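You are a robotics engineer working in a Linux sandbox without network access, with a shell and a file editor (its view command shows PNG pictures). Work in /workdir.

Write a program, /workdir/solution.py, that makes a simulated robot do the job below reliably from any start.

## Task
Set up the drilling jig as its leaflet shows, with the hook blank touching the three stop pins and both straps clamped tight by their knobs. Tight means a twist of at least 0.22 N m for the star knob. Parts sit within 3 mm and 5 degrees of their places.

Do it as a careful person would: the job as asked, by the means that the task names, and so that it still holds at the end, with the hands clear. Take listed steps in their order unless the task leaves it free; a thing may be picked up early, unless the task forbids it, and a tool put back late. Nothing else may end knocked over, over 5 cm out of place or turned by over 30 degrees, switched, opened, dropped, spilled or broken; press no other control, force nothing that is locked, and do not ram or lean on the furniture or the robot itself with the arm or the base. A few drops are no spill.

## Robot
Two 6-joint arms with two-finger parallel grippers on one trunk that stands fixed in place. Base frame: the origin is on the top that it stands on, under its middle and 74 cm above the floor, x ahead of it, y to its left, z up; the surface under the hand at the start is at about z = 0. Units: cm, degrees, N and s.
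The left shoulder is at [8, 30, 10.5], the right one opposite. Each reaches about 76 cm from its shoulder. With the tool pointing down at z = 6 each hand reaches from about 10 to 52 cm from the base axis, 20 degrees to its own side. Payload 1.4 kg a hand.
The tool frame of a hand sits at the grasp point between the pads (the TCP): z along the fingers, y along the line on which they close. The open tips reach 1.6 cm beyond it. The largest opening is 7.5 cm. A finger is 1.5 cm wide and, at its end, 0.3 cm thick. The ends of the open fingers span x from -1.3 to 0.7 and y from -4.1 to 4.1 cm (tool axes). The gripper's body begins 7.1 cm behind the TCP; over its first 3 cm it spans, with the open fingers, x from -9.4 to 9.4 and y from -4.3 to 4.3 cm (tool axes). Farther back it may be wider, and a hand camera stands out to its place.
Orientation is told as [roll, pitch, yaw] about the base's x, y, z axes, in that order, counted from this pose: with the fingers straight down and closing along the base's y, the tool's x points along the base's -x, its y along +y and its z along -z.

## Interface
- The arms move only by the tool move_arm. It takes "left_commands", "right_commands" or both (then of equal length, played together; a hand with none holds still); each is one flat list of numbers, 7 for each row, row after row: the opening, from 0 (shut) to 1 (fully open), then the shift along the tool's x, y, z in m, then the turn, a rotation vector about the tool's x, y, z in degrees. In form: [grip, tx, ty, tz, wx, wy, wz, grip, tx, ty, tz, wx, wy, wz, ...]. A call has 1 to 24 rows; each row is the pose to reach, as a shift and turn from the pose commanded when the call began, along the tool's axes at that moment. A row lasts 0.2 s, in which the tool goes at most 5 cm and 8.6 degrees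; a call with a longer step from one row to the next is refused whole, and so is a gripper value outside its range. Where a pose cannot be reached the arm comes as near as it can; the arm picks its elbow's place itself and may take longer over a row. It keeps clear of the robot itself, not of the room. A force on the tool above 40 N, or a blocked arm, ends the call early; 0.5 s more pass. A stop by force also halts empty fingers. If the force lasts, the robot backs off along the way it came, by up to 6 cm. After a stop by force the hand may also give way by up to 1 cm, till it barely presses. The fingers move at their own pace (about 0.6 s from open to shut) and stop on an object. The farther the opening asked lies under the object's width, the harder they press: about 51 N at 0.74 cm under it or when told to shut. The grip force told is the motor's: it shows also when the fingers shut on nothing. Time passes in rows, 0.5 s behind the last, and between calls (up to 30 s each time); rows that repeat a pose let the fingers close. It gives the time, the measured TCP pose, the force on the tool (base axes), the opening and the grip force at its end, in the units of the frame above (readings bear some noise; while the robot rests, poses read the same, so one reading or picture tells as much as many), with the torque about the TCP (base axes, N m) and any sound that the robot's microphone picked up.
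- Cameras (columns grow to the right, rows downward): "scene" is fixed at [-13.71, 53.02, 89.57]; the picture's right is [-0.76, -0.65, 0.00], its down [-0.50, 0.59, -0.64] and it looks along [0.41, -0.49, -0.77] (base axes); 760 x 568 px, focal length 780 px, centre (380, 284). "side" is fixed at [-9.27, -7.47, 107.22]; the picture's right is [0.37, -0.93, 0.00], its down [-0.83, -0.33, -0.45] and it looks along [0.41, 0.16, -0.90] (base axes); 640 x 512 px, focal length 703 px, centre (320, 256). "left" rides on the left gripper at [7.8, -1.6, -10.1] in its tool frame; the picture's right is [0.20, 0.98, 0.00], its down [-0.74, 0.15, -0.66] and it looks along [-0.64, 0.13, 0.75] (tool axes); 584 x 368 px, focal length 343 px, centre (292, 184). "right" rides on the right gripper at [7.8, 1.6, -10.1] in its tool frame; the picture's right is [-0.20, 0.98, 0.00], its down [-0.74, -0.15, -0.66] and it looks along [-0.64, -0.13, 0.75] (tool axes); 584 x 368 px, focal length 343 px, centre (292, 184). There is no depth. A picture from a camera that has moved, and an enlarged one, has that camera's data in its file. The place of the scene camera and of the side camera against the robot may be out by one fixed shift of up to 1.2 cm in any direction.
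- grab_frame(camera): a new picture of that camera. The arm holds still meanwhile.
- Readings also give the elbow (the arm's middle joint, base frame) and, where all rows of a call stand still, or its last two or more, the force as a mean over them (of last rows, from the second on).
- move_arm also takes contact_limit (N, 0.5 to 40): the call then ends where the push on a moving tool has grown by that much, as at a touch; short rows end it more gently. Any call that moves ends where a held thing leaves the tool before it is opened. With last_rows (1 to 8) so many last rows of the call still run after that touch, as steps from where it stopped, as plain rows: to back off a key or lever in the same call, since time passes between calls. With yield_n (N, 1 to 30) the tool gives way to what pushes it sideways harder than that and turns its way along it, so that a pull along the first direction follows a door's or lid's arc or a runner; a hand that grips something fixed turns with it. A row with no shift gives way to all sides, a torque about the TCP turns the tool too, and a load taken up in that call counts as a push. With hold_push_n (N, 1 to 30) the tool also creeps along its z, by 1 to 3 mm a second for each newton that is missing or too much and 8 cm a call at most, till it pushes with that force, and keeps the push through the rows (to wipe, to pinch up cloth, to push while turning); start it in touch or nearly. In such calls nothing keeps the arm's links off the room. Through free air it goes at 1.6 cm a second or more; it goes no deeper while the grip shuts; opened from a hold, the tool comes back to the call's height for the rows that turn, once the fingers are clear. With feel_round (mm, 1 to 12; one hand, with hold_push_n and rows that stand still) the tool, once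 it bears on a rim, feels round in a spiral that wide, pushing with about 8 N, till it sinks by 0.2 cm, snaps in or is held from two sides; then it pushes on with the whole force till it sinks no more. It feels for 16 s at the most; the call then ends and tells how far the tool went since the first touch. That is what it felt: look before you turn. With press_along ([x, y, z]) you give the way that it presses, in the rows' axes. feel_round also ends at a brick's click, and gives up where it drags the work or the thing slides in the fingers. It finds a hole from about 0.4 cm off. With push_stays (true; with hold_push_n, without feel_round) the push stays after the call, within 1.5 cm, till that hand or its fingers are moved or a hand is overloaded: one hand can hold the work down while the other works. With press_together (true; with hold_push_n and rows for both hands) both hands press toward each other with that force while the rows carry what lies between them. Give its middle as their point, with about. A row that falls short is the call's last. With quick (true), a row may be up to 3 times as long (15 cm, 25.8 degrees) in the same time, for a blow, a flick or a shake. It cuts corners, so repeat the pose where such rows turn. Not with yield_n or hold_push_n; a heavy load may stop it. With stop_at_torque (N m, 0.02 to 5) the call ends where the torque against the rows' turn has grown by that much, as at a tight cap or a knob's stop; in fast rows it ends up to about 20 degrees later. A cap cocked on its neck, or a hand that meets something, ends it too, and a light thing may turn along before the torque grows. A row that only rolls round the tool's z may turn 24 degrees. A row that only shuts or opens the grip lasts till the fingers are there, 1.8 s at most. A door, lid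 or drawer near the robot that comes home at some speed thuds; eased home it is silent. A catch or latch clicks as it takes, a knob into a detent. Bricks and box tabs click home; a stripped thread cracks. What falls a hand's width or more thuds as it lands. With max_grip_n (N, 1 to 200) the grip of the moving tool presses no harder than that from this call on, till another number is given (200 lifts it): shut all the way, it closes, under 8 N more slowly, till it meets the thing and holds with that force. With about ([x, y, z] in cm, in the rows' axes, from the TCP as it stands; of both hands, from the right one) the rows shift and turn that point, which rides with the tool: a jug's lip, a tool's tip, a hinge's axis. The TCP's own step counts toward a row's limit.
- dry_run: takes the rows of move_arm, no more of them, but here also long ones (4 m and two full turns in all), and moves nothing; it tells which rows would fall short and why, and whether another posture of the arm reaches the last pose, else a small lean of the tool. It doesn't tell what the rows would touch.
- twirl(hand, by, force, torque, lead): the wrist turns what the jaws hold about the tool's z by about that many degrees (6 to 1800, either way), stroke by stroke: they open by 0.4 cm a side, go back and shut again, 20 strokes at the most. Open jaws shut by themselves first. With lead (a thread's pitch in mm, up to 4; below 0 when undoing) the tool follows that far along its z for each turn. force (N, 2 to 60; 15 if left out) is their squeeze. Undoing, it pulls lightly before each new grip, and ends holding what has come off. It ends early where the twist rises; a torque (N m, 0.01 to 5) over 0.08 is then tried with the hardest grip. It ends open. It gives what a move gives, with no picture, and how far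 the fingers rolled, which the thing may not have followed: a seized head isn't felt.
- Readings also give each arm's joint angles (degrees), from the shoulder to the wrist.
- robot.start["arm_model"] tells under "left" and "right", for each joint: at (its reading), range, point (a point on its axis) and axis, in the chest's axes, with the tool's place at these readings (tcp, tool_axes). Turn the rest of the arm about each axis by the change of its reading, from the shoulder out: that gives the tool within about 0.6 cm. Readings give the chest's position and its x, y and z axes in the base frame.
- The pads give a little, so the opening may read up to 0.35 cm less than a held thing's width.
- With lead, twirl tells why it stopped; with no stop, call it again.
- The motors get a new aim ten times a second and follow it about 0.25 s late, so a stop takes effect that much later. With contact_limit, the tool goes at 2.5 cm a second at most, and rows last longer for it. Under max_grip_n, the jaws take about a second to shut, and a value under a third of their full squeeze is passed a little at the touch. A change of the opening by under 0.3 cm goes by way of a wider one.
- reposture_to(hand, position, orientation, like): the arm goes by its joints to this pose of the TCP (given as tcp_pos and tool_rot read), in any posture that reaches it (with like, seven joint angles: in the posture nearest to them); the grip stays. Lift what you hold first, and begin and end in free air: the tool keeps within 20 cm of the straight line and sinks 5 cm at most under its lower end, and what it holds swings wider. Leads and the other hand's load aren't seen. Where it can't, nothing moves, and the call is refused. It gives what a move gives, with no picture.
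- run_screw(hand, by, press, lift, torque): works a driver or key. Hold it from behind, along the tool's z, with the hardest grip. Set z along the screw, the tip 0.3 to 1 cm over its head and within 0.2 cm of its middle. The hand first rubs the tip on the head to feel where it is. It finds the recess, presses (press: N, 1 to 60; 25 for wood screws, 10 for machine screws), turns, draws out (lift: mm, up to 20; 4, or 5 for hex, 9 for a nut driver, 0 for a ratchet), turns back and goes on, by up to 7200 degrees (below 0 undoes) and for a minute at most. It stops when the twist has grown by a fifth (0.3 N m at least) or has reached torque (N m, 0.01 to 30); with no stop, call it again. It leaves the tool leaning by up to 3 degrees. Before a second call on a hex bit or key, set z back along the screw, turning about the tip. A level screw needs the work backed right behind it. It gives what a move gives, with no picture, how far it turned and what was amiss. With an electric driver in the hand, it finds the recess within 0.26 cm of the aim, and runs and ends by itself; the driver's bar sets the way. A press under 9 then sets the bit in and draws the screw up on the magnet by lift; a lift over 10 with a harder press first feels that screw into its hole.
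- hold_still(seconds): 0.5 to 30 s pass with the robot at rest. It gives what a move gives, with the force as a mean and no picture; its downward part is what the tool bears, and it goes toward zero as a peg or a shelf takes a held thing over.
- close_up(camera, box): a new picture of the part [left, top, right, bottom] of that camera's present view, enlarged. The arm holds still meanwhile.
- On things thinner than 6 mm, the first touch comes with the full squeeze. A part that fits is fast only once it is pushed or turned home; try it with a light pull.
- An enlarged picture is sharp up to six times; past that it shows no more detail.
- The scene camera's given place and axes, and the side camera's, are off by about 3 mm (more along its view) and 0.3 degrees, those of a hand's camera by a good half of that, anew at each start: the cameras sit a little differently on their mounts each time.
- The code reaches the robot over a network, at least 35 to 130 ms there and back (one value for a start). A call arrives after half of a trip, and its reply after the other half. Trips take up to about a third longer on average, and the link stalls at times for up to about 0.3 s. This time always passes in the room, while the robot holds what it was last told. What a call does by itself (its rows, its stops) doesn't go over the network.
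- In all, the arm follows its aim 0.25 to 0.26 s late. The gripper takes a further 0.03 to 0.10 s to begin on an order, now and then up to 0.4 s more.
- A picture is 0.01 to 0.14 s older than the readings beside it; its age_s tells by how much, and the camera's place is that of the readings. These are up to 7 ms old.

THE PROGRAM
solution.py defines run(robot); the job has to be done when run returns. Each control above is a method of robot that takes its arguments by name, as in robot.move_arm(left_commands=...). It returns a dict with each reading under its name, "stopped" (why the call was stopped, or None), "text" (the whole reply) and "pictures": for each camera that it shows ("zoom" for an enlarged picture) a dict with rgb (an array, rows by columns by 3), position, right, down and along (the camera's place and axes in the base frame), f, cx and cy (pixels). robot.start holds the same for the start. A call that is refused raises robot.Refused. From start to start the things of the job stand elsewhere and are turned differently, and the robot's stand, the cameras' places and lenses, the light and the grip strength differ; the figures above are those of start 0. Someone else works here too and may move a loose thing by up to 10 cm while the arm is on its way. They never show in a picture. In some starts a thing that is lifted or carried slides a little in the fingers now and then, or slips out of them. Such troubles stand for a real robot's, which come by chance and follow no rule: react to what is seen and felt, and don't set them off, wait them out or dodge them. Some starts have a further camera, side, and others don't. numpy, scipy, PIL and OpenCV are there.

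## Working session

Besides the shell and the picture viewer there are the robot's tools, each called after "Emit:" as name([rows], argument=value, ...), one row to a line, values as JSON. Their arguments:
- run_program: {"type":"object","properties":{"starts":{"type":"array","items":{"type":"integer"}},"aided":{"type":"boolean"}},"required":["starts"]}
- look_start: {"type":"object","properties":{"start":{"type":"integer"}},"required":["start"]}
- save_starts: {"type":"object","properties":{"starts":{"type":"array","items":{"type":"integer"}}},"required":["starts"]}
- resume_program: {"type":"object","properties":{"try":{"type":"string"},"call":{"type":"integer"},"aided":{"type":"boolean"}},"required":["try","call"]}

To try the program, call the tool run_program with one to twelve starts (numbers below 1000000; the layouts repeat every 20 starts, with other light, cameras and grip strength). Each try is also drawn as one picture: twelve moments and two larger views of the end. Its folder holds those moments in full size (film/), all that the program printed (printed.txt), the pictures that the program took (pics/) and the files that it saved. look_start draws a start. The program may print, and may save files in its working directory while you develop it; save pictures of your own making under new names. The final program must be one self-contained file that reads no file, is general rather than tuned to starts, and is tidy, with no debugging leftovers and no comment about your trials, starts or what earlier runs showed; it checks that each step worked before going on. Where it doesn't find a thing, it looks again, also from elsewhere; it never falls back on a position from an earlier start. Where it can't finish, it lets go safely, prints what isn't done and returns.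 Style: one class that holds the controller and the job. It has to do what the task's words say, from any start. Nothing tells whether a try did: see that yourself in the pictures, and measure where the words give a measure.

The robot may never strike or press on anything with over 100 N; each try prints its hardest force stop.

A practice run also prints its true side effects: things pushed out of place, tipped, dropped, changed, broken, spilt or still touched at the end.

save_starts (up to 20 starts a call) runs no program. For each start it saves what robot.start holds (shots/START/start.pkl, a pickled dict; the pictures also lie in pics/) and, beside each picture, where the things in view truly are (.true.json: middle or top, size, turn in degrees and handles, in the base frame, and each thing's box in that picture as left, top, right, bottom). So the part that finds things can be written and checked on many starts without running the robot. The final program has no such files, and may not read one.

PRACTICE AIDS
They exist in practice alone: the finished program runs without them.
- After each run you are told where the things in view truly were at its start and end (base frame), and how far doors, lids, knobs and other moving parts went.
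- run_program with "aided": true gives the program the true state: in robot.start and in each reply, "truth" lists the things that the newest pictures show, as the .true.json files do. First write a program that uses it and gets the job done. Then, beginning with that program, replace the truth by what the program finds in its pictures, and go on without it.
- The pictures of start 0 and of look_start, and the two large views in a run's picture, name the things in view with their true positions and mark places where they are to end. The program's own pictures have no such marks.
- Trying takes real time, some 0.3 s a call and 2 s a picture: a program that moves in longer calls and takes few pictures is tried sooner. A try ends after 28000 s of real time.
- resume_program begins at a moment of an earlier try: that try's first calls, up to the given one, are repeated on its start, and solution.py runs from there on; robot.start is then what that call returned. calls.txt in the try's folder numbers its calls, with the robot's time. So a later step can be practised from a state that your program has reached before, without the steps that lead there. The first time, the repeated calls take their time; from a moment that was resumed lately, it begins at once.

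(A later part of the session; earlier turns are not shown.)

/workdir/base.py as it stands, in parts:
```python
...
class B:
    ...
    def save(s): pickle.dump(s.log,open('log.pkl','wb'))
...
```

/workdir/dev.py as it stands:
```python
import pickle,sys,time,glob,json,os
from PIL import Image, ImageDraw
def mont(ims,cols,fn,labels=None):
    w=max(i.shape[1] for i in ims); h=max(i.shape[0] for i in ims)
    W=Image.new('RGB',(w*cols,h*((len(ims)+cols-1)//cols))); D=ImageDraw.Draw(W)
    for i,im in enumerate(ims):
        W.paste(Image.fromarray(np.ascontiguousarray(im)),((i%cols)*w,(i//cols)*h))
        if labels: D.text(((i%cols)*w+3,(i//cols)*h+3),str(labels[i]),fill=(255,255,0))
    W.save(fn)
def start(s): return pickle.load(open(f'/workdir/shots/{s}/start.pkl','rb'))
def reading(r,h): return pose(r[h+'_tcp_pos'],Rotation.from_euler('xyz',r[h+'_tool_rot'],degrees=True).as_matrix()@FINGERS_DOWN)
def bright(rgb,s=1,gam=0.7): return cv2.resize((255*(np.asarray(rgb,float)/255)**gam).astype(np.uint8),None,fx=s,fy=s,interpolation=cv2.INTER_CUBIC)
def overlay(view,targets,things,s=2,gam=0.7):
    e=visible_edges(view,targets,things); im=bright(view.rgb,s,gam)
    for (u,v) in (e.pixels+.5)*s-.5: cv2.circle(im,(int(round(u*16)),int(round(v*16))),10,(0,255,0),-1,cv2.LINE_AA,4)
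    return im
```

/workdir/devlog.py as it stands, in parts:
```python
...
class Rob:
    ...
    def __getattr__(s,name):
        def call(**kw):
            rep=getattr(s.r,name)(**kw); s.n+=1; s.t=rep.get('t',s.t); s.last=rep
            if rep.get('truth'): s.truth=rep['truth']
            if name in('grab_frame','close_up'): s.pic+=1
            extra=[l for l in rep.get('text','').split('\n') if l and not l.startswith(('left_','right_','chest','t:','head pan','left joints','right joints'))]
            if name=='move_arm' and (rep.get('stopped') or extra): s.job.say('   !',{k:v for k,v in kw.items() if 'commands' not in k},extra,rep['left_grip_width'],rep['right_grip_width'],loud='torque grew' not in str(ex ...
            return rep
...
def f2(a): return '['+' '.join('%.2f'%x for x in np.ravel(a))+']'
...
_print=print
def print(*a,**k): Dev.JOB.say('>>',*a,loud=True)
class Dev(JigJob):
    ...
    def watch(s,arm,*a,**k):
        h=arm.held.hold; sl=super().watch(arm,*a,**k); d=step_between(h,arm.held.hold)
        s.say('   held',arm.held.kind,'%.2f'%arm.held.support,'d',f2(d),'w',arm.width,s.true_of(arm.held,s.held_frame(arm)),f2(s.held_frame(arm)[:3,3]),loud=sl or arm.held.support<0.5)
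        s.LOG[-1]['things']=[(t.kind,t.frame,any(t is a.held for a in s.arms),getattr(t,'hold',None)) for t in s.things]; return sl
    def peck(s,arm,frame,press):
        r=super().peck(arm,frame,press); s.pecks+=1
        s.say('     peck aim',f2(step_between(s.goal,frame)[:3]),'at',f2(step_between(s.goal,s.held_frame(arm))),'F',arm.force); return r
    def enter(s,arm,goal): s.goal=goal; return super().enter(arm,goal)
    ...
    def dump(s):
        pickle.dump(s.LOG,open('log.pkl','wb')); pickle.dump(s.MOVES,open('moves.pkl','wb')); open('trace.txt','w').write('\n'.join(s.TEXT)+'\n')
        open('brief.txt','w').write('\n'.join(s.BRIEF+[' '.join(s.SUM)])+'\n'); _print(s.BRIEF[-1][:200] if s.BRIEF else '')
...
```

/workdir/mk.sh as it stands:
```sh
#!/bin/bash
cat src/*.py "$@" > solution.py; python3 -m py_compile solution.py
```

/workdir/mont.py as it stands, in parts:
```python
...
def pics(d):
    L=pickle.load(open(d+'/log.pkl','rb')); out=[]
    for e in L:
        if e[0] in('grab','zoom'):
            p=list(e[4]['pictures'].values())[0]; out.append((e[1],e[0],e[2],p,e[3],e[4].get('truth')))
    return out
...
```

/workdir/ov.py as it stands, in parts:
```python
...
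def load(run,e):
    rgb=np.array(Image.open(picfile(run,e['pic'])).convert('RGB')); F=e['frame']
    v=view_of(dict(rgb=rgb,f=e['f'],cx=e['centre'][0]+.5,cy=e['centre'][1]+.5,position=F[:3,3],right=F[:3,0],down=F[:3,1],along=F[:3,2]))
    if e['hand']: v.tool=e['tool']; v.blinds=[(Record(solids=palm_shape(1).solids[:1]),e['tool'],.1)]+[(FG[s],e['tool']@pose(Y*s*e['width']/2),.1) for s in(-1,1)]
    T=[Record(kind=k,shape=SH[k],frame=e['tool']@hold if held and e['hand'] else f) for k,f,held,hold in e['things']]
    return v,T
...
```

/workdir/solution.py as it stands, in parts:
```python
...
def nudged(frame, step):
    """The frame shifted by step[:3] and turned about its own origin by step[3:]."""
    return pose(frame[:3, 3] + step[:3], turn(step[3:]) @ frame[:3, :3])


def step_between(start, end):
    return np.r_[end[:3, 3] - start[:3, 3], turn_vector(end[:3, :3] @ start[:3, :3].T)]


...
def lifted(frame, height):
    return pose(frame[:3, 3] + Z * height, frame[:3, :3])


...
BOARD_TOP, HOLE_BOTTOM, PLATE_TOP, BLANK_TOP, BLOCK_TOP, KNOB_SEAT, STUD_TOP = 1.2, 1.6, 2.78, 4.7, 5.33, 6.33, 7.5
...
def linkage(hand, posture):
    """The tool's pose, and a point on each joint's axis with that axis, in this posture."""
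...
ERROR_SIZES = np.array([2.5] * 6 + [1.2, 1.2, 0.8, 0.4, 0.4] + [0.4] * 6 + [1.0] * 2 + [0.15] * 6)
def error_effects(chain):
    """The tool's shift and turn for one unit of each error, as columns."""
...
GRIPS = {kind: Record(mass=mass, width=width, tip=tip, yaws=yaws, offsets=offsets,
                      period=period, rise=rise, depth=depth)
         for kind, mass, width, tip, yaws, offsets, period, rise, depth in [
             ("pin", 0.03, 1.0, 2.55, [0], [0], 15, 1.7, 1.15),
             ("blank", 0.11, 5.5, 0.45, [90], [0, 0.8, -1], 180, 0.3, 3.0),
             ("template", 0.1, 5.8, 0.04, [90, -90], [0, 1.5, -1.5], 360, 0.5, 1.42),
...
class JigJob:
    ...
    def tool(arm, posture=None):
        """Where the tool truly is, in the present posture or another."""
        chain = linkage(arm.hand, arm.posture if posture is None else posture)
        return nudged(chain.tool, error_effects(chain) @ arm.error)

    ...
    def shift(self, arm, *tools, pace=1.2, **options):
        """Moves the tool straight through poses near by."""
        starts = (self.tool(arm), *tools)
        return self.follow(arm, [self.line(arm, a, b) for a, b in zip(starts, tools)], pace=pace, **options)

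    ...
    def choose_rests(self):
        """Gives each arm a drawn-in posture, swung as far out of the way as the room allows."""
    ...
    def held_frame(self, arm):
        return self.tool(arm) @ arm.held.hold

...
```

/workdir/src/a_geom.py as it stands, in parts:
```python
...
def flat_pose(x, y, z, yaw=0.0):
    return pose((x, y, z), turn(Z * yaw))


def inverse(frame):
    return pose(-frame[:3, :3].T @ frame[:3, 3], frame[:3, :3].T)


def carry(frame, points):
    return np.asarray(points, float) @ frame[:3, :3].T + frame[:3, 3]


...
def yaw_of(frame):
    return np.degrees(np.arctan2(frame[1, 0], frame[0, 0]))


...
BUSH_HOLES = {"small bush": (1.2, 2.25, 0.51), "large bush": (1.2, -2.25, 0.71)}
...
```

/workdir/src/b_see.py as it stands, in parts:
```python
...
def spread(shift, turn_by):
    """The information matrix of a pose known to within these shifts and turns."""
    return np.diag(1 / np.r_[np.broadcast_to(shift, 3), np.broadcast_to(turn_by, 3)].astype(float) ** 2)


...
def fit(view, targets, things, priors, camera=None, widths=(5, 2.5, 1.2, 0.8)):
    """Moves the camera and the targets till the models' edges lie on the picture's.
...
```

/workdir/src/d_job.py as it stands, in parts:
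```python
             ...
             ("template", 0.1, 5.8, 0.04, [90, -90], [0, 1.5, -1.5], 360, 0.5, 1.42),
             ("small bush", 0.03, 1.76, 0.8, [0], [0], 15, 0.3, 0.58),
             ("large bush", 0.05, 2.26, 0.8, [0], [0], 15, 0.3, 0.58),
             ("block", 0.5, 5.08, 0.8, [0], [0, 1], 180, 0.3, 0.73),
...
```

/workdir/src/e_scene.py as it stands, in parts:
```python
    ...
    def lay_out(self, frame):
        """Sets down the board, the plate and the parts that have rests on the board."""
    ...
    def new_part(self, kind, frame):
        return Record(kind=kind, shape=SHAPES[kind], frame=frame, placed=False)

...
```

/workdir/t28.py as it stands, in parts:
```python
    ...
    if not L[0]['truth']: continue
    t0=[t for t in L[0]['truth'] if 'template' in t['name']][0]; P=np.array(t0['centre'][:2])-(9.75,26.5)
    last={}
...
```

View /workdir/tmp/a.png

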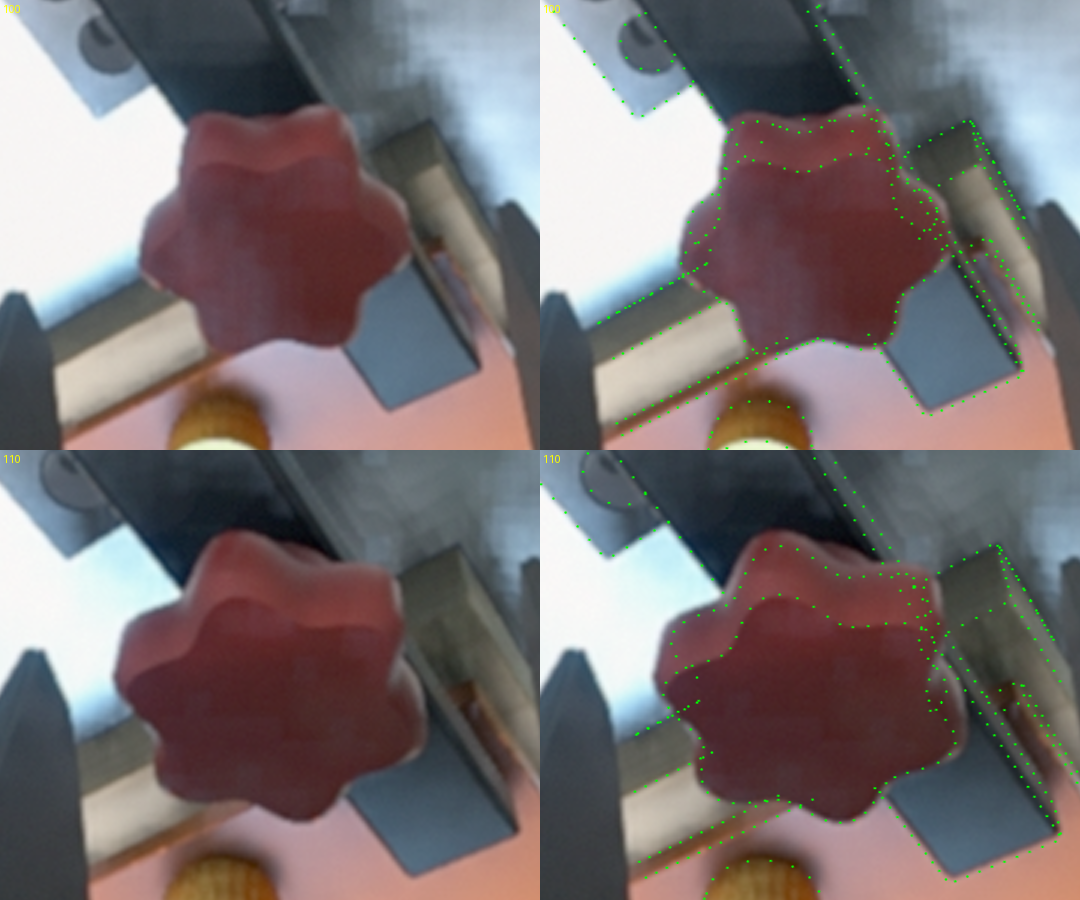

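```bash
cd /workdir && sed -n 1,200p src/b_see.py
```

```text
# ---------------------------------------------------------------- pictures

def view_of(picture):
    """A picture made ready for edge fitting; its frame is the camera's (x right, y down, z along)."""
    rgb = np.asarray(picture["rgb"])[..., :3].astype(np.float32)
    level = np.log(rgb + 0.25 * rgb.mean())
    grey = level.mean(axis=2, keepdims=True)
    tones = np.concatenate([grey, 1.2 * (level - grey)], axis=2)
    axes = np.array([picture[name] for name in ("right", "down", "along")], float).T
    return Record(rgb=rgb, tones=cv2.GaussianBlur(tones, (0, 0), 0.7), f=picture["f"],
                  centre=np.array([picture["cx"], picture["cy"]]) - 0.5, size=np.array(rgb.shape[1::-1]),
                  frame=pose(picture["position"], Rotation.from_matrix(axes).as_matrix()),
                  blinds=[], maps={}, mask=1.0, known=None)


def project(view, points, frame=None):
    frame = view.frame if frame is None else frame
    local = (points - frame[:3, 3]) @ frame[:3, :3]
    return view.centre + view.f * local[..., :2] / np.maximum(local[..., 2:], 0.5)


def in_picture(view, pixels, border=3):
    return ((pixels > border) & (pixels < view.size - 1 - border)).all(axis=-1)


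def sampled(image, pixels):
    grid = pixels.reshape(len(pixels), -1, 2).astype(np.float32)
    values = cv2.remap(image, grid[..., 0], grid[..., 1], cv2.INTER_LINEAR, borderMode=cv2.BORDER_REPLICATE)
    return values.reshape(pixels.shape[:-1] + image.shape[2:])


def in_sight(view, points, things, whole=False):
    """Which points the picture shows, given the things and (unless whole) its border and the robot's own parts."""
    seen = (whole | in_picture(view, project(view, points))) & ((points - view.frame[:3, 3]) @ view.frame[:3, 2] > 2)
    for shape, frame, margin in view.blinds * (not whole) + [(thing.shape, thing.frame, -0.02) for thing in things]:
        index = np.flatnonzero(seen)
        if len(index):
            seen[index] = ~hidden_by(shape, frame, view.frame[:3, 3], points[index], margin)
    return seen


def likeness(view, points, bounds):
    """How well the picture's colour at each point keeps within the bounds, from 0.4 to 1."""
    columns, rows = np.clip(project(view, points).round().astype(int), 0, view.size - 1).T
    grey, red, green, blue = view.tones[rows, columns].T
    colours = np.c_[(grey - np.median(view.tones[::8, ::8, 0])) / 2.5, red - green, green - blue]
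    return 0.4 + 0.6 * np.exp(-0.5 * (((colours - np.clip(colours, *bounds)) / 0.12) ** 2).sum(axis=1))


def visible_edges(view, targets, things, whole=False):
    """The edge samples of the targets that the view shows, thinned to one in about three pixels."""
    rows = []
    for number, thing in enumerate(targets):
        points, steps, painted, weights = edges_of(thing.shape, carry(inverse(thing.frame), view.frame[:3, 3]))
        rows.append((points, carry(thing.frame, points), steps @ thing.frame[:3, :3].T, painted, weights,
                     np.full(len(points), number)))
    local, points, steps, painted, weights, owner = (np.concatenate(column) for column in zip(*rows))
    along = project(view, points + steps / 2) - project(view, points - steps / 2)
    length = np.linalg.norm(along, axis=1) + 1e-9
    keep = np.diff(np.floor(np.cumsum(np.minimum(length, 3)) / 3 + 1e-6), prepend=0) > 0
    keep[keep] = in_sight(view, points[keep], things, whole)
    along = along[keep] / length[keep, None]
    return Record(local=local[keep], points=points[keep], steps=steps[keep], owner=owner[keep],
                  painted=painted[keep], weights=weights[keep] * np.clip(length[keep] / 4, 0.75, 1.5),
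                  pixels=project(view, points[keep]), along=along, normals=along[:, ::-1] * (-1, 1))


def mark_known(view, things):
    """Notes in the view the edges that these things account for, so that no other thing can claim them."""
    edges = visible_edges(view, things, things)
    view.known, view.mask, view.maps = np.zeros((*view.size[::-1], 2), np.float32), 1.0, {}
    ends = np.round(project(view, edges.points[:, None] + edges.steps[:, None] * [[-0.7], [0.7]])).astype(int)
    for (a, b), normal in zip(ends.tolist(), edges.normals.tolist()):
        cv2.line(view.known, a, b, normal, 2)


def edge_candidates(view, edges, reach):
    """Offsets (pixels) and strengths (0 to 1) of the edges found across each sample."""
    offsets = np.arange(-reach - 2, reach + 3)
    line = edges.pixels[:, None] + offsets[None, :, None] * edges.normals[:, None]
    profile = sum(sampled(view.tones, line + shift * edges.along[:, None]) for shift in (-1.5, 0, 1.5)) / 3
    step = np.linalg.norm(profile[:, 2:] - profile[:, :-2], axis=2) / 2
    red = profile[..., 0] + profile[..., 1]
    padded = np.pad(red, ((0, 0), (1, 1)), mode="edge")
    groove = np.maximum(np.minimum(padded[:, :-4], padded[:, 4:]) - red[:, 1:-1], 0) / 1.5
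    response = np.where(edges.painted[:, None], groove, step)
    left, middle, right = response[:, :-2], response[:, 1:-1], response[:, 2:]
    peak = (middle >= left) & (middle > right)
    shift = np.where(peak, 0.5 * (left - right) / np.minimum(left - 2 * middle + right, -1e-9), 0)
    strengths = peak * middle ** 2 / (middle ** 2 + 0.035 ** 2)
    if view.known is not None:
        strengths *= 1 - 0.8 * (sampled(view.known, line[:, 2:-2]) * edges.normals[:, None]).sum(axis=2) ** 8
    return offsets[2:-2] + shift, strengths


def spread(shift, turn_by):
    """The information matrix of a pose known to within these shifts and turns."""
    return np.diag(1 / np.r_[np.broadcast_to(shift, 3), np.broadcast_to(turn_by, 3)].astype(float) ** 2)


def share_of(found, weights, normals):
    """How much of the edges was found; the few that run across count as much as the many that run along."""
    found, sought = (np.linalg.det((normals.T * part) @ normals + (0.02 * part.sum() + 1e-6) * np.eye(2))
                     for part in (found, weights))
    return np.sqrt(found / sought) if weights.sum() else 0.0


def fit(view, targets, things, priors, camera=None, widths=(5, 2.5, 1.2, 0.8)):
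    """Moves the camera and the targets till the models' edges lie on the picture's.

    priors maps a target's number to (frame, information); camera is (pivot frame, frame it is
    expected at, information). Returns the support found for each target and the poses' covariance.
    """
    free = list(priors)
    size = 6 * (len(free) + 1)
    pivot = camera[0] if camera else view.frame
    for width in widths:
        edges = visible_edges(view, targets, things)
        if not len(edges.points):
            return Record(share=np.zeros(len(targets)), amount=np.zeros(len(targets)), total=0.0,
                          pivot=pivot, covariance=np.eye(size) * 9, cost=0.0)
        offsets, strengths = edge_candidates(view, edges, int(2.5 * width + 1.5))
        local = (edges.points - view.frame[:3, 3]) @ view.frame[:3, :3]
        slope = np.c_[edges.normals, -(edges.normals * local[:, :2]).sum(axis=1) / local[:, 2]]
        slope = (slope * view.f / local[:, 2:]) @ view.frame[:3, :3].T

        def leverage(origin):
            return np.c_[slope, np.radians(np.cross(edges.points - origin, slope))]

        jacobian, information, pull = np.zeros((len(slope), size)), np.zeros((size, size)), np.zeros(size)
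        information[:6, :6] = camera[2] if camera else spread(1e-4, 1e-4)
        if camera:
            jacobian[:, :6], pull[:6] = -leverage(pivot[:3, 3]), step_between(pivot, camera[1])
        for slot, number in enumerate(free, 1):
            span = slice(6 * slot, 6 * slot + 6)
            jacobian[:, span] = leverage(targets[number].frame[:3, 3]) * (edges.owner == number)[:, None]
            information[span, span] = priors[number][1]
            pull[span] = step_between(targets[number].frame, priors[number][0])
        change = np.zeros(size)
        for _ in range(8):
            miss = offsets - (jacobian @ change)[:, None]
            belief = strengths ** 2 * np.exp(-0.5 * (miss / width) ** 2)
            total = belief.sum(axis=1)
            aim = (belief * offsets).sum(axis=1) / (total + 1e-9)
            weight = edges.weights * total / (total + 0.15) / (2 * max(width, 1.0) ** 2)
            normal = jacobian.T @ (jacobian * weight[:, None]) + information
            change = np.linalg.solve(normal, jacobian.T @ (weight * aim) + information @ pull)
        if camera:
            shift = nudged(pivot, change[:6]) @ inverse(pivot)
            pivot, view.frame = shift @ pivot, shift @ view.frame
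            view.blinds = [(shape, shift @ frame, margin) for shape, frame, margin in view.blinds]
        for slot, number in enumerate(free, 1):
            targets[number].frame = nudged(targets[number].frame, change[6 * slot:6 * slot + 6])
    miss = offsets - (jacobian @ change)[:, None]
    found = (strengths * np.exp(-0.5 * (miss / 1.0) ** 2)).max(axis=1) * edges.weights
    amount = np.bincount(edges.owner, edges.weights, len(targets))
    share = [share_of(found[own], edges.weights[own], edges.normals[own]) / target.shape.clarity
             for number, target in enumerate(targets) for own in [edges.owner == number]]
    return Record(share=share, amount=amount,
                  total=found.sum() / edges.weights.sum(), pivot=pivot, covariance=np.linalg.inv(normal),
                  cost=float((change - pull) @ information @ (change - pull)))


def direction_maps(view, blur):
    """For eight directions, how clearly an edge of that direction passes near each pixel."""
    if blur not in view.maps:
        across, down = (cv2.Sobel(view.tones, cv2.CV_32F, *order, ksize=3) / 8 for order in ((1, 0), (0, 1)))
        xx, yy, xy = ((a * b).sum(axis=2) for a, b in ((across, across), (down, down), (across, down)))
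        angle = 0.5 * np.arctan2(2 * xy, xx - yy)
        clear = view.mask * (xx + yy) / (xx + yy + 0.035 ** 2)
        if view.known is not None:
            clear *= 1 - (view.known[..., 0] * np.cos(angle) + view.known[..., 1] * np.sin(angle)) ** 8
        maps = []
        for normal in np.arange(8) * np.pi / 8:
            agree = np.cos(angle - normal) ** 2
            maps.append(cv2.GaussianBlur(clear * (agree ** 4 - 0.27), (0, 0), blur))
        view.maps[blur] = np.pad(np.array(maps, np.float32), ((0, 0), (1, 1), (1, 1)))
    return view.maps[blur]


def edge_scores(view, edges, pixels, blur, chosen=slice(None)):
    """How well the chosen samples match the picture's edges at each row of pixels."""
    maps, weights = direction_maps(view, blur), edges.weights[chosen]
    bins = np.round(np.arctan2(edges.normals[chosen, 1], edges.normals[chosen, 0]) / (np.pi / 8)).astype(int) % 8
    places = np.clip((pixels + 1.5).astype(int), 0, view.size + 1)
    return maps[bins[None], places[..., 1], places[..., 0]] @ weights / weights.sum()


def grid_of(reach, spacing):
    marks = np.arange(-int(reach / spacing), int(reach / spacing) + 1) * spacing
    return np.stack(np.meshgrid(marks, marks), axis=-1).reshape(-1, 2)


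def camera_guesses(view, things, reach):
    """The likeliest frames of a camera whose picture may be shifted by up to reach pixels."""
    edges, shifts, guesses = visible_edges(view, things, things), grid_of(reach, 3), []
    if len(edges.points) < 20:
        return []
```

```bash
cd /workdir && cat > t31.py <<'E'
import sys,pickle
exec(open('ov.py').read().split("if __name__")[0])
def cases(runs):
  for run in sorted(sum([glob.glob('runs/%s_start*'%r) for r in runs],[])):
    run=run[5:]; L=pickle.load(open(f'runs/{run}/log.pkl','rb'))
    tr=open(f'runs/{run}/trace.txt').read().split('\n'); on=False; pics=[]
    for l in tr:
        if 'RESULT knob' in l: on=True
        if '== knob' in l or 'gaps' in l: on=False
        if on and ' look ' in l and ' knob ' in l: pics.append(int(l.split('|')[1]))
    for n in pics:
        e=[e for e in L if e['pic']==n][-1]; v,T=load(run,e)
        k=min([t for t in T if t.kind=='knob'],key=lambda t:np.linalg.norm(t.frame[:3,3]-e['tool'][:3,3]))
        P=T[0].frame; side=np.sign(carry(inverse(P),k.frame[:3,3])[1]); stud=carry(P,np.array([0.15,6.82*side,0]))
        tk=[t for t in e['truth'] if 'knob' in t['name'] and t['foot_top_z'][0]>5 and abs(t['centre'][1]-stud[1])<3]
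        if tk: yield Record(run=run,n=n,v=v,T=T,k=k,stud=stud,z=tk[0]['foot_top_z'][0],e=e,truth=tk[0])
if __name__=='__main__':
    R=[]
    for c in cases(sys.argv[1:]):
        f0=c.k.frame.copy(); row=[c.z,f0[2,3]-c.z]
        for dz in (-0.4,0,0.3):
            c.k.frame=flat_pose(*c.stud[:2],c.z+dz,yaw_of(f0))
            r=fit(c.v,[c.k],c.T,{0:(c.k.frame,spread((0.05,0.05,0.25),(0.5,0.5,8)))},None,(4,2,1.2,0.8))
            row+=[c.k.frame[2,3]-c.z,r.share[0]]
        R.append(row)
    R=np.array(R); np.set_printoptions(precision=2,suppress=True,linewidth=200)
    print(len(R)); print(np.percentile(R,[0,5,25,50,75,95,100],axis=0))
    print(R[::12])
E
time python3 t31.py 020 022
```

```text
195
[[ 6.3  -0.69 -0.29  0.62 -0.26  0.61 -0.25  0.59]
 [ 6.3  -0.5  -0.24  0.68 -0.22  0.68 -0.21  0.68]
 [ 6.3  -0.3  -0.1   0.73 -0.07  0.74 -0.06  0.73]
 [ 6.3  -0.23 -0.06  0.76 -0.03  0.77 -0.01  0.77]
 [ 6.8  -0.01 -0.01  0.8   0.02  0.8   0.03  0.8 ]
 [ 7.    0.09  0.03  0.85  0.06  0.85  0.07  0.84]
 [ 7.    0.16  0.07  0.9   0.09  0.89  0.11  0.88]]
[[ 7.   -0.22 -0.09  0.72 -0.06  0.73 -0.04  0.73]
 [ 6.3  -0.   -0.04  0.76 -0.    0.77  0.01  0.78]
 [ 6.3   0.04 -0.07  0.75 -0.05  0.73  0.01  0.71]
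 [ 6.3  -0.4  -0.07  0.77 -0.05  0.7  -0.04  0.71]
 [ 6.8  -0.32 -0.15  0.83 -0.14  0.83 -0.13  0.83]
 [ 6.3  -0.34 -0.04  0.74 -0.01  0.74  0.    0.74]
 [ 6.6  -0.16 -0.05  0.75 -0.04  0.76 -0.02  0.76]
 [ 6.3   0.07 -0.09  0.74 -0.05  0.75 -0.    0.77]
 [ 6.3  -0.41 -0.24  0.8  -0.01  0.77  0.01  0.76]
 [ 6.3   0.11  0.02  0.79  0.05  0.8   0.07  0.81]
 [ 6.3  -0.32 -0.11  0.68  0.03  0.68  0.07  0.71]
 [ 6.3  -0.38 -0.23  0.88 -0.22  0.86 -0.21  0.85]
 [ 6.5  -0.11  0.01  0.75  0.03  0.76  0.04  0.76]
 [ 6.5  -0.16 -0.21  0.8  -0.19  0.78 -0.17  0.75]
 [ 6.5  -0.34 -0.04  0.71 -0.03  0.72 -0.02  0.72]
 [ 6.3  -0.39 -0.15  0.82 -0.07  0.75 -0.05  0.71]
 [ 6.3  -0.21 -0.09  0.68 -0.    0.65  0.09  0.72]]
real	0m14.947s
user	0m14.885s
sys	0m0.164s
```

```bash
cd /workdir && cat > t32.py <<'E'
exec(open('t31.py').read().split("if __name__=='__main__':\n    R")[0])
R=[]
for c in cases(['017','020','022']):
    f0=c.k.frame.copy(); row=[]
    for xy,tl in ((0.05,0.5),(0.03,0.3),(0.015,0.3),(0.005,0.1)):
        c.k.frame=flat_pose(*c.stud[:2],c.z+0.15,yaw_of(f0))
        r=fit(c.v,[c.k],c.T,{0:(c.k.frame,spread((xy,xy,0.25),(tl,tl,8)))},None,(4,2,1.2,0.8))
        row+=[c.k.frame[2,3]-c.z,r.share[0]]
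    R.append(row)
R=np.array(R); np.set_printoptions(precision=2,suppress=True,linewidth=200)
print(len(R)); print(np.percentile(R,[0,1,5,25,50,75,95,100],axis=0))
E
time python3 t32.py
```

```text
357
[[-0.29  0.6  -0.21  0.53 -0.21  0.45 -0.26  0.44]
 [-0.26  0.64 -0.16  0.55 -0.18  0.5  -0.19  0.45]
 [-0.22  0.69 -0.13  0.62 -0.15  0.57 -0.16  0.55]
 [-0.07  0.73 -0.08  0.7  -0.09  0.65 -0.09  0.62]
 [-0.02  0.76 -0.04  0.74 -0.06  0.7  -0.06  0.67]
 [ 0.02  0.8  -0.01  0.77 -0.02  0.74 -0.02  0.72]
 [ 0.06  0.85  0.03  0.81  0.02  0.79  0.02  0.78]
 [ 0.1   0.89  0.09  0.84  0.1   0.83  0.11  0.82]]
real	0m36.080s
user	0m35.893s
sys	0m0.253s
```

```bash
cd /workdir && cat > t33.py <<'E'
exec(open('ov.py').read().split("if __name__")[0])
np.set_printoptions(precision=2,suppress=True,linewidth=200)
for run in sorted(sum([glob.glob('runs/%s_start*'%r) for r in sys.argv[1:]],[])):
    run=run[5:]; L=pickle.load(open(f'runs/{run}/log.pkl','rb')); tr=open(f'runs/{run}/trace.txt').read().split('\n'); s=run.replace('_start','_')
    for kind in ('small bush','large bush'):
        i0=next(i for i,l in enumerate(tr) if '== '+kind in l); i1=next(i for i,l in enumerate(tr) if 'RESULT '+kind in l)
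        ip=next(i for i in range(i0,i1) if 'peck aim' in tr[i]); n=int(tr[ip].split('|')[1])
        e=[e for e in L if e['pic']==n][-1]; v,T=load(run,e)
        held=[t for t in T if t.kind==kind][0]; t=[t for t in T if t.kind=='template'][0]; f0=t.frame.copy(); v.blinds.append((held.shape,held.frame,0.12)); T=[x for x in T if x is not held]
        r=fit(v,T,T,{next(i for i,x in enumerate(T) if x is t):(f0,spread((0.1,0.1,0.01),(0.05,0.05,0.6)))},(v.tool,v.tool,spread(0.05,0.2)),(4,2,1.2,0.8))
        h=(*BUSH_HOLES[kind][:2],0); d=(carry(t.frame,h)-carry(f0,h))[:2]
        last=[l for l in tr[i0:i1] if 'peck aim' in l]; at=last[-1].split('at [')[1].split()[:2]
        s+='  | refit %s in at %s %s pecks %d'%(d,*at,len(last))
    print(s)
E
python3 t33.py 017 020 022; grep -c . runs/021_start9008/calls.txt; sed -n 1,3p runs/021_start9008/calls.txt | cut -c1-200
```

```text
017_12  | refit [-0.02  0.02] in at 0.06 -0.03 pecks 1  | refit [-0.02 -0.08] in at 0.07 -0.05 pecks 2
017_17  | refit [-0.03  0.03] in at -0.17 0.04 pecks 1  | refit [-0.06  0.09] in at -0.07 0.00 pecks 1
017_20  | refit [-0.01  0.03] in at 0.06 -0.06 pecks 10  | refit [-0.02  0.  ] in at -0.10 0.07 pecks 6
017_21  | refit [0.01 0.01] in at -0.12 -0.06 pecks 7  | refit [0.02 0.01] in at -0.01 -0.02 pecks 2
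017_22  | refit [-0.04  0.02] in at -0.05 -0.03 pecks 1  | refit [-0.    0.04] in at 0.00 -0.01 pecks 1
017_23  | refit [ 0.01 -0.03] in at 0.03 -0.07 pecks 5  | refit [-0.04 -0.08] in at -0.11 -0.09 pecks 7
017_24  | refit [-0.02 -0.03] in at 0.11 0.06 pecks 1  | refit [-0.04 -0.04] in at -0.02 -0.02 pecks 1
017_26  | refit [-0.03  0.01] in at 0.01 0.02 pecks 5  | refit [-0.04  0.01] in at 0.01 0.02 pecks 2
017_27  | refit [-0.02 -0.03] in at 0.16 0.12 pecks 1  | refit [0. 0.] in at -0.08 0.01 pecks 5
017_28  | refit [-0.07 -0.  ] in at 0.12 0.01 pecks 1  | refit [-0.02  0.03] in at -0.03 0.11 pecks 2
017_30  | refit [-0.02  0.01] in at 0.10 0.02 pecks 1  | refit [-0.07  0.06] in at 0.19 0.00 pecks 1
017_31  | refit [-0.    0.01] in at -0.07 -0.13 pecks 5  | refit [-0.05 -0.04] in at -0.05 0.03 pecks 4
020_32  | refit [-0.01 -0.02] in at 0.10 -0.00 pecks 1  | refit [ 0.   -0.03] in at 0.06 0.00 pecks 1
020_34  | refit [-0.01 -0.  ] in at -0.05 0.01 pecks 73  | refit [-0.05  0.04] in at 0.01 0.01 pecks 1
020_35  | refit [-0.02 -0.01] in at 0.12 0.01 pecks 1  | refit [-0.01 -0.05] in at -0.01 -0.12 pecks 6
020_36  | refit [-0.01 -0.03] in at 0.07 -0.00 pecks 1  | refit [-0.06  0.03] in at 0.01 -0.05 pecks 4
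020_38  | refit [-0.02  0.01] in at 0.03 0.04 pecks 1  | refit [-0.04 -0.  ] in at 0.02 0.03 pecks 1
020_39  | refit [-0.01 -0.01] in at -0.03 -0.08 pecks 7  | refit [-0.02 -0.11] in at 0.08 -0.12 pecks 4
020_41  | refit [-0.03 -0.01] in at -0.00 -0.01 pecks 1  | refit [0.01 0.02] in at 0.12 0.04 pecks 1
020_43  | refit [ 0.01 -0.04] in at 0.06 0.00 pecks 6  | refit [-0.02  0.01] in at -0.12 -0.09 pecks 3
020_45  | refit [-0.03 -0.  ] in at -0.14 0.00 pecks 4  | refit [0.02 0.04] in at 0.09 -0.14 pecks 5
020_48  | refit [0.02 0.01] in at 0.17 -0.02 pecks 1  | refit [-0.01  0.02] in at -0.04 -0.00 pecks 2
020_49  | refit [-0.02 -0.  ] in at -0.00 -0.09 pecks 1  | refit [0.   0.01] in at 0.08 -0.10 pecks 1
020_50  | refit [-0.03 -0.  ] in at 0.03 0.03 pecks 1  | refit [-0.02  0.04] in at -0.00 -0.04 pecks 1
022_3002  | refit [-0.03 -0.  ] in at -0.04 0.05 pecks 6  | refit [0.01 0.04] in at -0.01 -0.02 pecks 1
022_9008  | refit [-0.02  0.01] in at 0.17 -0.03 pecks 1  | refit [-0.    0.02] in at -0.05 -0.02 pecks 3
637
1 0.1 s grab_frame
2 4.3 s grab_frame
3 9.0 s grab_frame
```

```bash
cd /workdir && sed -i "s/'head pan','left joints','right joints'))/'head pan','left joints','right joints','stops so far'))/" devlog.py && sed -n 1,266p src/e_scene.py | grep -n "def \|self.plate\b.*=\|self.fixtures\b.*=" | head -40; sed -n 133,136p runs/020_start34/calls.txt; grep -n -A22 "def survey" src/e_scene.py; grep -n -A8 "def new_thing\|def thing" src/e_scene.py
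```

```text
4:    def lay_out(self, frame):
7:        self.plate = Record(kind="plate", shape=SHAPES["plate"], frame=frame)
10:        self.fixtures = [Record(shape=room_shape(), frame=frame), Record(shape=pole, frame=np.eye(4))]
17:    def new_part(self, kind, frame):
20:    def on_plate(self, x, y, z=PLATE_TOP):
23:    def ground(self, points):
30:    def resting(kind, lie, base, obstacles):
43:    def room_view(self, camera):
56:    def register(self, view, shift=0.8):
68:    def find_board(self, view):
89:    def mask_known(self, view):
99:    def guesses(self, view, kind, lies, middle, reach, count):
123:    def enlarged(self, view, part):
137:    def confirm(self, view, part, widths):
147:    def find(self, view, kind, frames, hints):
171:    def forget(self, part):
175:    def lose(self, part, why):
179:    def sight_pose(self, arm, swing, radius):
183:    def hand_views(self, arm, sights):
196:    def room_views(self):
202:    def search_views(self, last):
218:    def search(self, likely=()):
248:    def survey(self):
133 271.0 s move_arm
134 271.1 s grab_frame
135 273.9 s move_arm
136 276.1 s move_arm
248:    def survey(self):
249-        """Finds the board and the loose parts, and where the hands truly are."""
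250-        for _ in range(2):
251-            boards = [self.find_board(self.room_view(camera)) for camera in self.room_cameras]
252-            found = max(boards, key=lambda board: board.total)
253-            if found.total > 0.45:
254-                break
255-            for arm in self.arms:
256-                self.follow(arm, [[self.folded(arm, arm.posture[0])]])
257-        else:
258-            self.things = []
259-            raise Trouble("the jig is nowhere to be seen")
260-        self.lay_out(found.frame)
261-        self.choose_rests()
262-        for arm in self.arms:
263-            self.calibrate_camera(arm)
264-            self.look(arm)
265-        self.missing = [self.new_part(kind, None) for kind in ("blank", "block", "block", "large bush", "small bush")]
266-        self.search()
```

```bash
cd /workdir && sed -n 1,28p src/e_scene.py && cat > mkresume.py <<'E'
import sys,pickle,base64
run,n,exp=sys.argv[1],int(sys.argv[2]),sys.argv[3]
L=pickle.load(open(f'runs/{run}/log.pkl','rb')); M=pickle.load(open(f'runs/{run}/moves.pkl','rb'))
S={'things':[e for e in L if e['n']<=n][-1]['things'],'arms':{}}
for h in('left','right'):
    e=[e for e in L if e['n']<=n and e['hand']==h][-1]; m=[m for m in M if m['n']<=n and m['hand']==h][-1]
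    S['arms'][h]=dict(tool=e['tool'],posture=e['posture'],mount=e['mount'],aim=m['aims'][-1]+m.get('fix',0),traits=m['traits'],held=m['held'])
def plain(x):
    if hasattr(x,'tolist'): return ('A',x.tolist())
    if isinstance(x,dict): return {k:plain(v) for k,v in x.items()}
    if isinstance(x,(list,tuple)): return [plain(v) for v in x]
    return x
open('tmp/state.py','w').write('''
def unplain(x):
    if isinstance(x,tuple): return np.array(x[1])
    if isinstance(x,dict): return {k:unplain(v) for k,v in x.items()}
    if isinstance(x,list): return [unplain(v) for v in x]
    return x
STATE=unplain(%r)
def restored(robot):
    j=Dev(robot); j.SUM=[]; j.route=''; S=STATE
    j.lay_out(S['things'][0][1]); j.choose_rests(); j.things=j.things[:2]
    for kind,frame,held,hold in S['things'][2:]:
        p=j.new_part(kind,frame); p.hold=hold; p.placed=False; j.things.append(p)
        if held: j.HELD=p
    for arm in j.arms:
        a=S['arms'][arm.hand]; arm.mount,arm.aim,arm.traits=a['mount'],a['aim'],a['traits']
        for _ in range(4):
            eff=error_effects(linkage(arm.hand,a['posture'])); D=np.diag(ERROR_SIZES**2); d=eff@D@eff.T+np.linalg.inv(spread(0.02,0.08)); g=D@eff.T@np.linalg.inv(d)
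            arm.error=arm.error+g@step_between(j.tool(arm,a['posture']),a['tool']); arm.doubt=D-g@d@g.T
        arm.lag_doubt*=0.05
        if a['held']: arm.held=j.HELD; arm.opening=0; arm.leg=Record(grasp=Record(width=GRIPS[j.HELD.kind].width)); j.ARM=arm
        else: arm.parked=True
    return j
'''%plain(S))
import os; os.system('./mk.sh devlog.py tmp/state.py '+exp)
E
cat > exp6.py <<'E'
def run(robot):
    j=restored(robot); arm=j.ARM
    try:
        j.watch(arm); t=[t for t in j.things if t.kind=='template'][0]
        goal=flat_pose(*carry(t.frame,(*BUSH_HOLES[arm.held.kind][:2],0))[:2],BLANK_TOP,yaw_of(j.held_frame(arm))); j.goal=goal
        for press in (0.35,0.7,1.1,0.35):
            out=[]
            for o in [(0,0),(0,0.1),(0.1,0.05),(0,-0.05),(0.1,0.15),(-0.05,0.1)]:
                j.peck(arm,nudged(lifted(goal,0.58),np.r_[o,0,0,0,0]),press); d=step_between(goal,j.held_frame(arm))
                out.append(f2(d[:3])+'%.0fN'%arm.force[2])
                if d[2]<0.45: j.shift(arm,lifted(j.tool(arm),1.0),pace=0.4)
            _print(press,*out); j.watch(arm)
    except Exception: _print(traceback.format_exc())
    j.dump()
E
python3 mkresume.py 020_start34 134 exp6.py; wc -l solution.py
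```

```text
    # ------------------------------------------------------------ the scene

    def lay_out(self, frame):
        """Sets down the board, the plate and the parts that have rests on the board."""
        self.board = Record(kind="board", shape=SHAPES["board"], frame=frame)
        self.plate = Record(kind="plate", shape=SHAPES["plate"], frame=frame)
        pole = new_shape(1)
        add_cylinder(pole, 0, 0, 6, 0, 90, 0)
        self.fixtures = [Record(shape=room_shape(), frame=frame), Record(shape=pole, frame=np.eye(4))]
        rests = [("pin", PIN_RESTS, BOARD_TOP, 0), ("template", [TEMPLATE_REST], 2.2, 0),
                 ("strap", STRAP_RESTS, 2.2, 90), ("knob", KNOB_RESTS, 2.0, 0)]
        self.rests = [(kind, frame @ flat_pose(x, y, height, yaw))
                      for kind, places, height, yaw in rests for x, y in places]
        self.things = [self.board, self.plate] + [self.new_part(*rest) for rest in self.rests]

    def new_part(self, kind, frame):
        return Record(kind=kind, shape=SHAPES[kind], frame=frame, placed=False)

    def on_plate(self, x, y, z=PLATE_TOP):
        return self.plate.frame @ flat_pose(x, y, z)

    def ground(self, points):
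        """The height of the table, the board or the plate under each point."""
        x, y = carry(inverse(self.board.frame), points).T[:2]
        on_board, on_plate = (abs(x - 12.25) < 26) & (abs(y) < 43), (abs(x) < 10.25) & (abs(y) < 12)
        return np.where(on_plate, PLATE_TOP, on_board * BOARD_TOP)

2125 solution.py
```

Emit:
resume_program(try="020_start34", call=134, aided=true)

```text
start 34: the program ran to its end; ended at 337 s after 29 calls; force stops 0; side effects: jig template is still touched; jig bush small is still touched; picture: runs/023_start34/film.png
truly, at the start (base frame, cm): stop pin middle [26.0, 32.5, 3.5], turned -90.0 degrees; stop pin middle [26.0, 38.0, 3.5], turned -90.0 degrees; stop pin middle [26.0, 43.5, 3.5], turned -90.0 degrees; hook blank middle [34.5, 40.5, 2.2], turned -87.0 degrees; drilling template middle [44.5, 40.5, 2.5], turned -90.0 degrees; small drill bush middle [45.4, -8.3, 2.2], turned -179.0 degrees; large drill bush middle [41.6, -26.3, 2.2], turned -145.0 degrees; heel block middle [31.4, -31.0, 2.1], turned 147.0 degrees; clamp strap middle [31.8, -9.5, 2.7], turned 0.0 degrees; heel block middle [56.0, -21.5, 2.5], turned -40.0 degrees; clamp strap middle [38.6, -9.5, 2.7], turned 0.0 degrees; star knob middle [28.5, -21.5, 3.3], turned -90.0 degrees; star knob middle [37.5, -21.5, 3.3], turned -90.0 degrees; jig plate middle [34.7, 14.0, 4.4], turned -90.0 degrees; drilling jig project board middle [47.0, 14.0, 1.4], turned -90.0 degrees; drilling jig leaflet middle [63.2, 14.0, 14.5], turned -90.0 degrees
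truly, at the end (base frame, cm): stop pin middle [29.7, 23.6, 3.9], turned -122.0 degrees; stop pin middle [26.4, 18.0, 3.9], turned -148.0 degrees; stop pin middle [26.4, 10.0, 3.9], turned -169.0 degrees; hook blank middle [29.7, 14.1, 3.8], turned 90.0 degrees; drilling template middle [28.0, 14.1, 5.0], turned -90.0 degrees; small drill bush middle [29.3, 16.4, 6.3], turned 69.0 degrees; large drill bush middle [41.6, -26.3, 2.2], turned -145.0 degrees; heel block middle [31.4, -31.1, 2.1], turned 147.0 degrees; clamp strap middle [31.8, -9.5, 2.7], turned 0.0 degrees; clamp strap middle [38.6, -9.5, 2.7], turned 0.0 degrees; star knob middle [28.5, -21.5, 3.3], turned -90.0 degrees; star knob middle [37.5, -21.5, 3.3], turned -90.0 degrees; jig plate middle [34.7, 14.0, 4.4], turned -90.0 degrees; drilling jig project board middle [47.0, 14.0, 1.4], turned -90.0 degrees; drilling jig leaflet middle [63.2, 14.0, 14.5], turned -90.0 degrees
0.35 [0.03 -0.09 0.50]7N [-0.08 0.05 0.50]8N [0.02 0.05 0.50]7N [-0.08 -0.05 0.49]6N [-0.02 0.15 0.54]7N [-0.04 0.05 0.53]9N
0.7 [0.01 0.00 0.55]9N [-0.10 0.11 0.55]9N [0.10 0.05 0.54]8N [0.06 -0.08 0.52]10N [0.00 0.17 0.55]10N [-0.05 0.20 0.55]10N
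1.1 [0.01 -0.02 0.51]10N [0.12 0.02 0.53]10N [0.18 0.01 0.55]12N [0.08 -0.06 0.54]12N [0.16 0.06 0.54]11N [-0.11 0.20 0.55]11N
0.35 [-0.05 0.03 0.63]7N [0.02 -0.01 0.60]10N [0.07 -0.02 0.61]9N [0.07 -0.14 0.64]9N [0.12 0.04 0.64]9N [-0.02 0.13 0.63]8N
```

```bash
cd /workdir && ls runs/023_start34/film runs/023_start34/pics | tr '\n' ' '; python3 - <<'E'
from PIL import Image
import glob
f=sorted(glob.glob('runs/023_start34/pics/*left.png'))[-1]; print(f)
Image.open(f).resize((1168,736),Image.LANCZOS).save('tmp/a.png')
E
```

```text
runs/023_start34/film: 00_0s.png 01_26s.png 02_42s.png 03_97s.png 04_120s.png 05_136s.png 06_162s.png 07_185s.png 08_219s.png 09_266s.png 10_298s.png 11_337s.png  runs/023_start34/pics: 159_left.json 159_left.png 160_left.json 160_left.png 168_left.json 168_left.png 176_left.json 176_left.png 184_left.json 184_left.png 192_left.json 192_left.png runs/023_start34/pics/192_left.png
```

View /workdir/tmp/a.png

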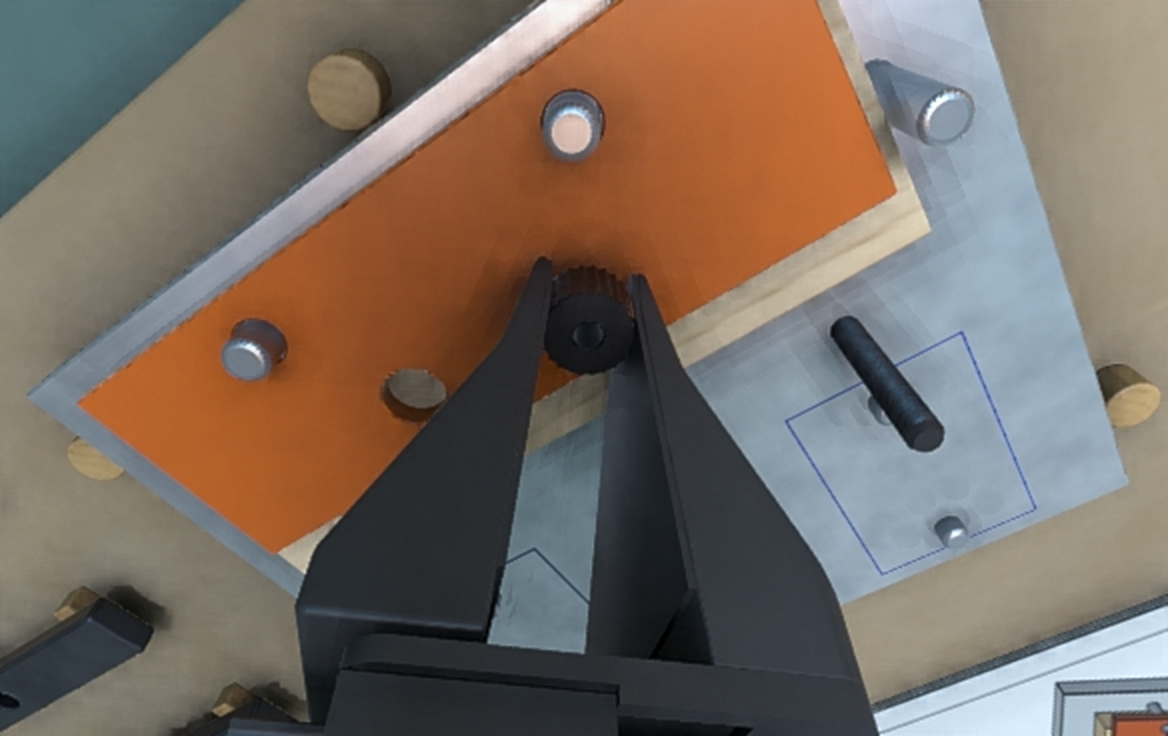

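```bash
cd /workdir && cat > exp6.py <<'E'
def run(robot):
    j=restored(robot); arm=j.ARM
    try:
        j.watch(arm); t=[t for t in j.things if t.kind=='template'][0]
        goal=flat_pose(*carry(t.frame,(*BUSH_HOLES[arm.held.kind][:2],0))[:2],BLANK_TOP,yaw_of(j.held_frame(arm))); j.goal=goal
        for name,turns in [('base',[(0,0,0)]*2),('twist',[(0,0,a) for a in (5,10,15,22,-5,-10,-15,-22)]),('base',[(0,0,0)]*2),('tilt',[(2,0,0),(-2,0,0),(0,2,0),(0,-2,0),(4,0,0),(-4,0,0),(0,4,0),(0,-4,0)]),('base',[(0,0,0)]*2)]:
            out=[]
            for o in turns:
                j.peck(arm,nudged(lifted(goal,0.58),np.r_[0,0.05,0,o]),0.35); d=step_between(goal,j.held_frame(arm))
                out.append(f2(d[:3]))
                if d[2]<0.43: out[-1]+='IN'; j.shift(arm,lifted(j.tool(arm),1.0),pace=0.4)
            _print(name,*out); j.watch(arm)
    except Exception: _print(traceback.format_exc())
    j.dump()
E
python3 mkresume.py 020_start34 134 exp6.py
```

```text
(no output)
```

Emit:
resume_program(try="020_start34", call=134, aided=true)

```text
start 34: the program ran to its end; ended at 350 s after 30 calls; force stops 0; side effects: jig template is still touched; jig bush small is still touched; picture: runs/024_start34/film.png
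truly, at the start (base frame, cm): stop pin middle [26.0, 32.5, 3.5], turned -90.0 degrees; stop pin middle [26.0, 38.0, 3.5], turned -90.0 degrees; stop pin middle [26.0, 43.5, 3.5], turned -90.0 degrees; hook blank middle [34.5, 40.5, 2.2], turned -87.0 degrees; drilling template middle [44.5, 40.5, 2.5], turned -90.0 degrees; small drill bush middle [45.4, -8.3, 2.2], turned -179.0 degrees; large drill bush middle [41.6, -26.3, 2.2], turned -145.0 degrees; heel block middle [31.4, -31.0, 2.1], turned 147.0 degrees; clamp strap middle [31.8, -9.5, 2.7], turned 0.0 degrees; heel block middle [56.0, -21.5, 2.5], turned -40.0 degrees; clamp strap middle [38.6, -9.5, 2.7], turned 0.0 degrees; star knob middle [28.5, -21.5, 3.3], turned -90.0 degrees; star knob middle [37.5, -21.5, 3.3], turned -90.0 degrees; jig plate middle [34.7, 14.0, 4.4], turned -90.0 degrees; drilling jig project board middle [47.0, 14.0, 1.4], turned -90.0 degrees; drilling jig leaflet middle [63.2, 14.0, 14.5], turned -90.0 degrees
truly, at the end (base frame, cm): stop pin middle [29.7, 23.6, 3.9], turned -121.0 degrees; stop pin middle [26.4, 18.0, 3.9], turned -149.0 degrees; stop pin middle [26.4, 10.0, 3.9], turned -169.0 degrees; hook blank middle [29.7, 14.1, 3.8], turned 90.0 degrees; drilling template middle [28.1, 14.1, 5.0], turned -90.0 degrees; small drill bush middle [29.3, 16.4, 6.2], turned 69.0 degrees; large drill bush middle [41.6, -26.3, 2.2], turned -145.0 degrees; heel block middle [31.4, -31.1, 2.1], turned 147.0 degrees; clamp strap middle [31.8, -9.5, 2.7], turned 0.0 degrees; heel block middle [56.0, -21.5, 2.5], turned -40.0 degrees; clamp strap middle [38.6, -9.5, 2.7], turned 0.0 degrees; star knob middle [28.5, -21.5, 3.3], turned -90.0 degrees; star knob middle [37.5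, -21.5, 3.3], turned -90.0 degrees; jig plate middle [34.7, 14.0, 4.4], turned -90.0 degrees; drilling jig project board middle [47.0, 14.0, 1.4], turned -90.0 degrees; drilling jig leaflet middle [63.2, 14.0, 14.5], turned -90.0 degrees
base [-0.02 -0.01 0.52] [-0.15 0.05 0.53]
twist [0.01 0.03 0.57] [-0.01 0.03 0.57] [0.03 0.03 0.54] [-0.02 0.09 0.56] [-0.03 0.08 0.55] [-0.01 0.04 0.55] [-0.04 0.01 0.56] [-0.08 0.02 0.54]
base [0.01 0.01 0.58] [0.04 -0.01 0.60]
tilt [-0.03 -0.01 0.59] [-0.09 0.08 0.57] [0.02 0.02 0.59] [-0.02 0.04 0.57] [-0.09 0.08 0.60] [0.03 0.11 0.57] [0.05 0.04 0.61] [-0.07 -0.02 0.61]
base [0.08 -0.02 0.58] [-0.05 0.12 0.54]
```

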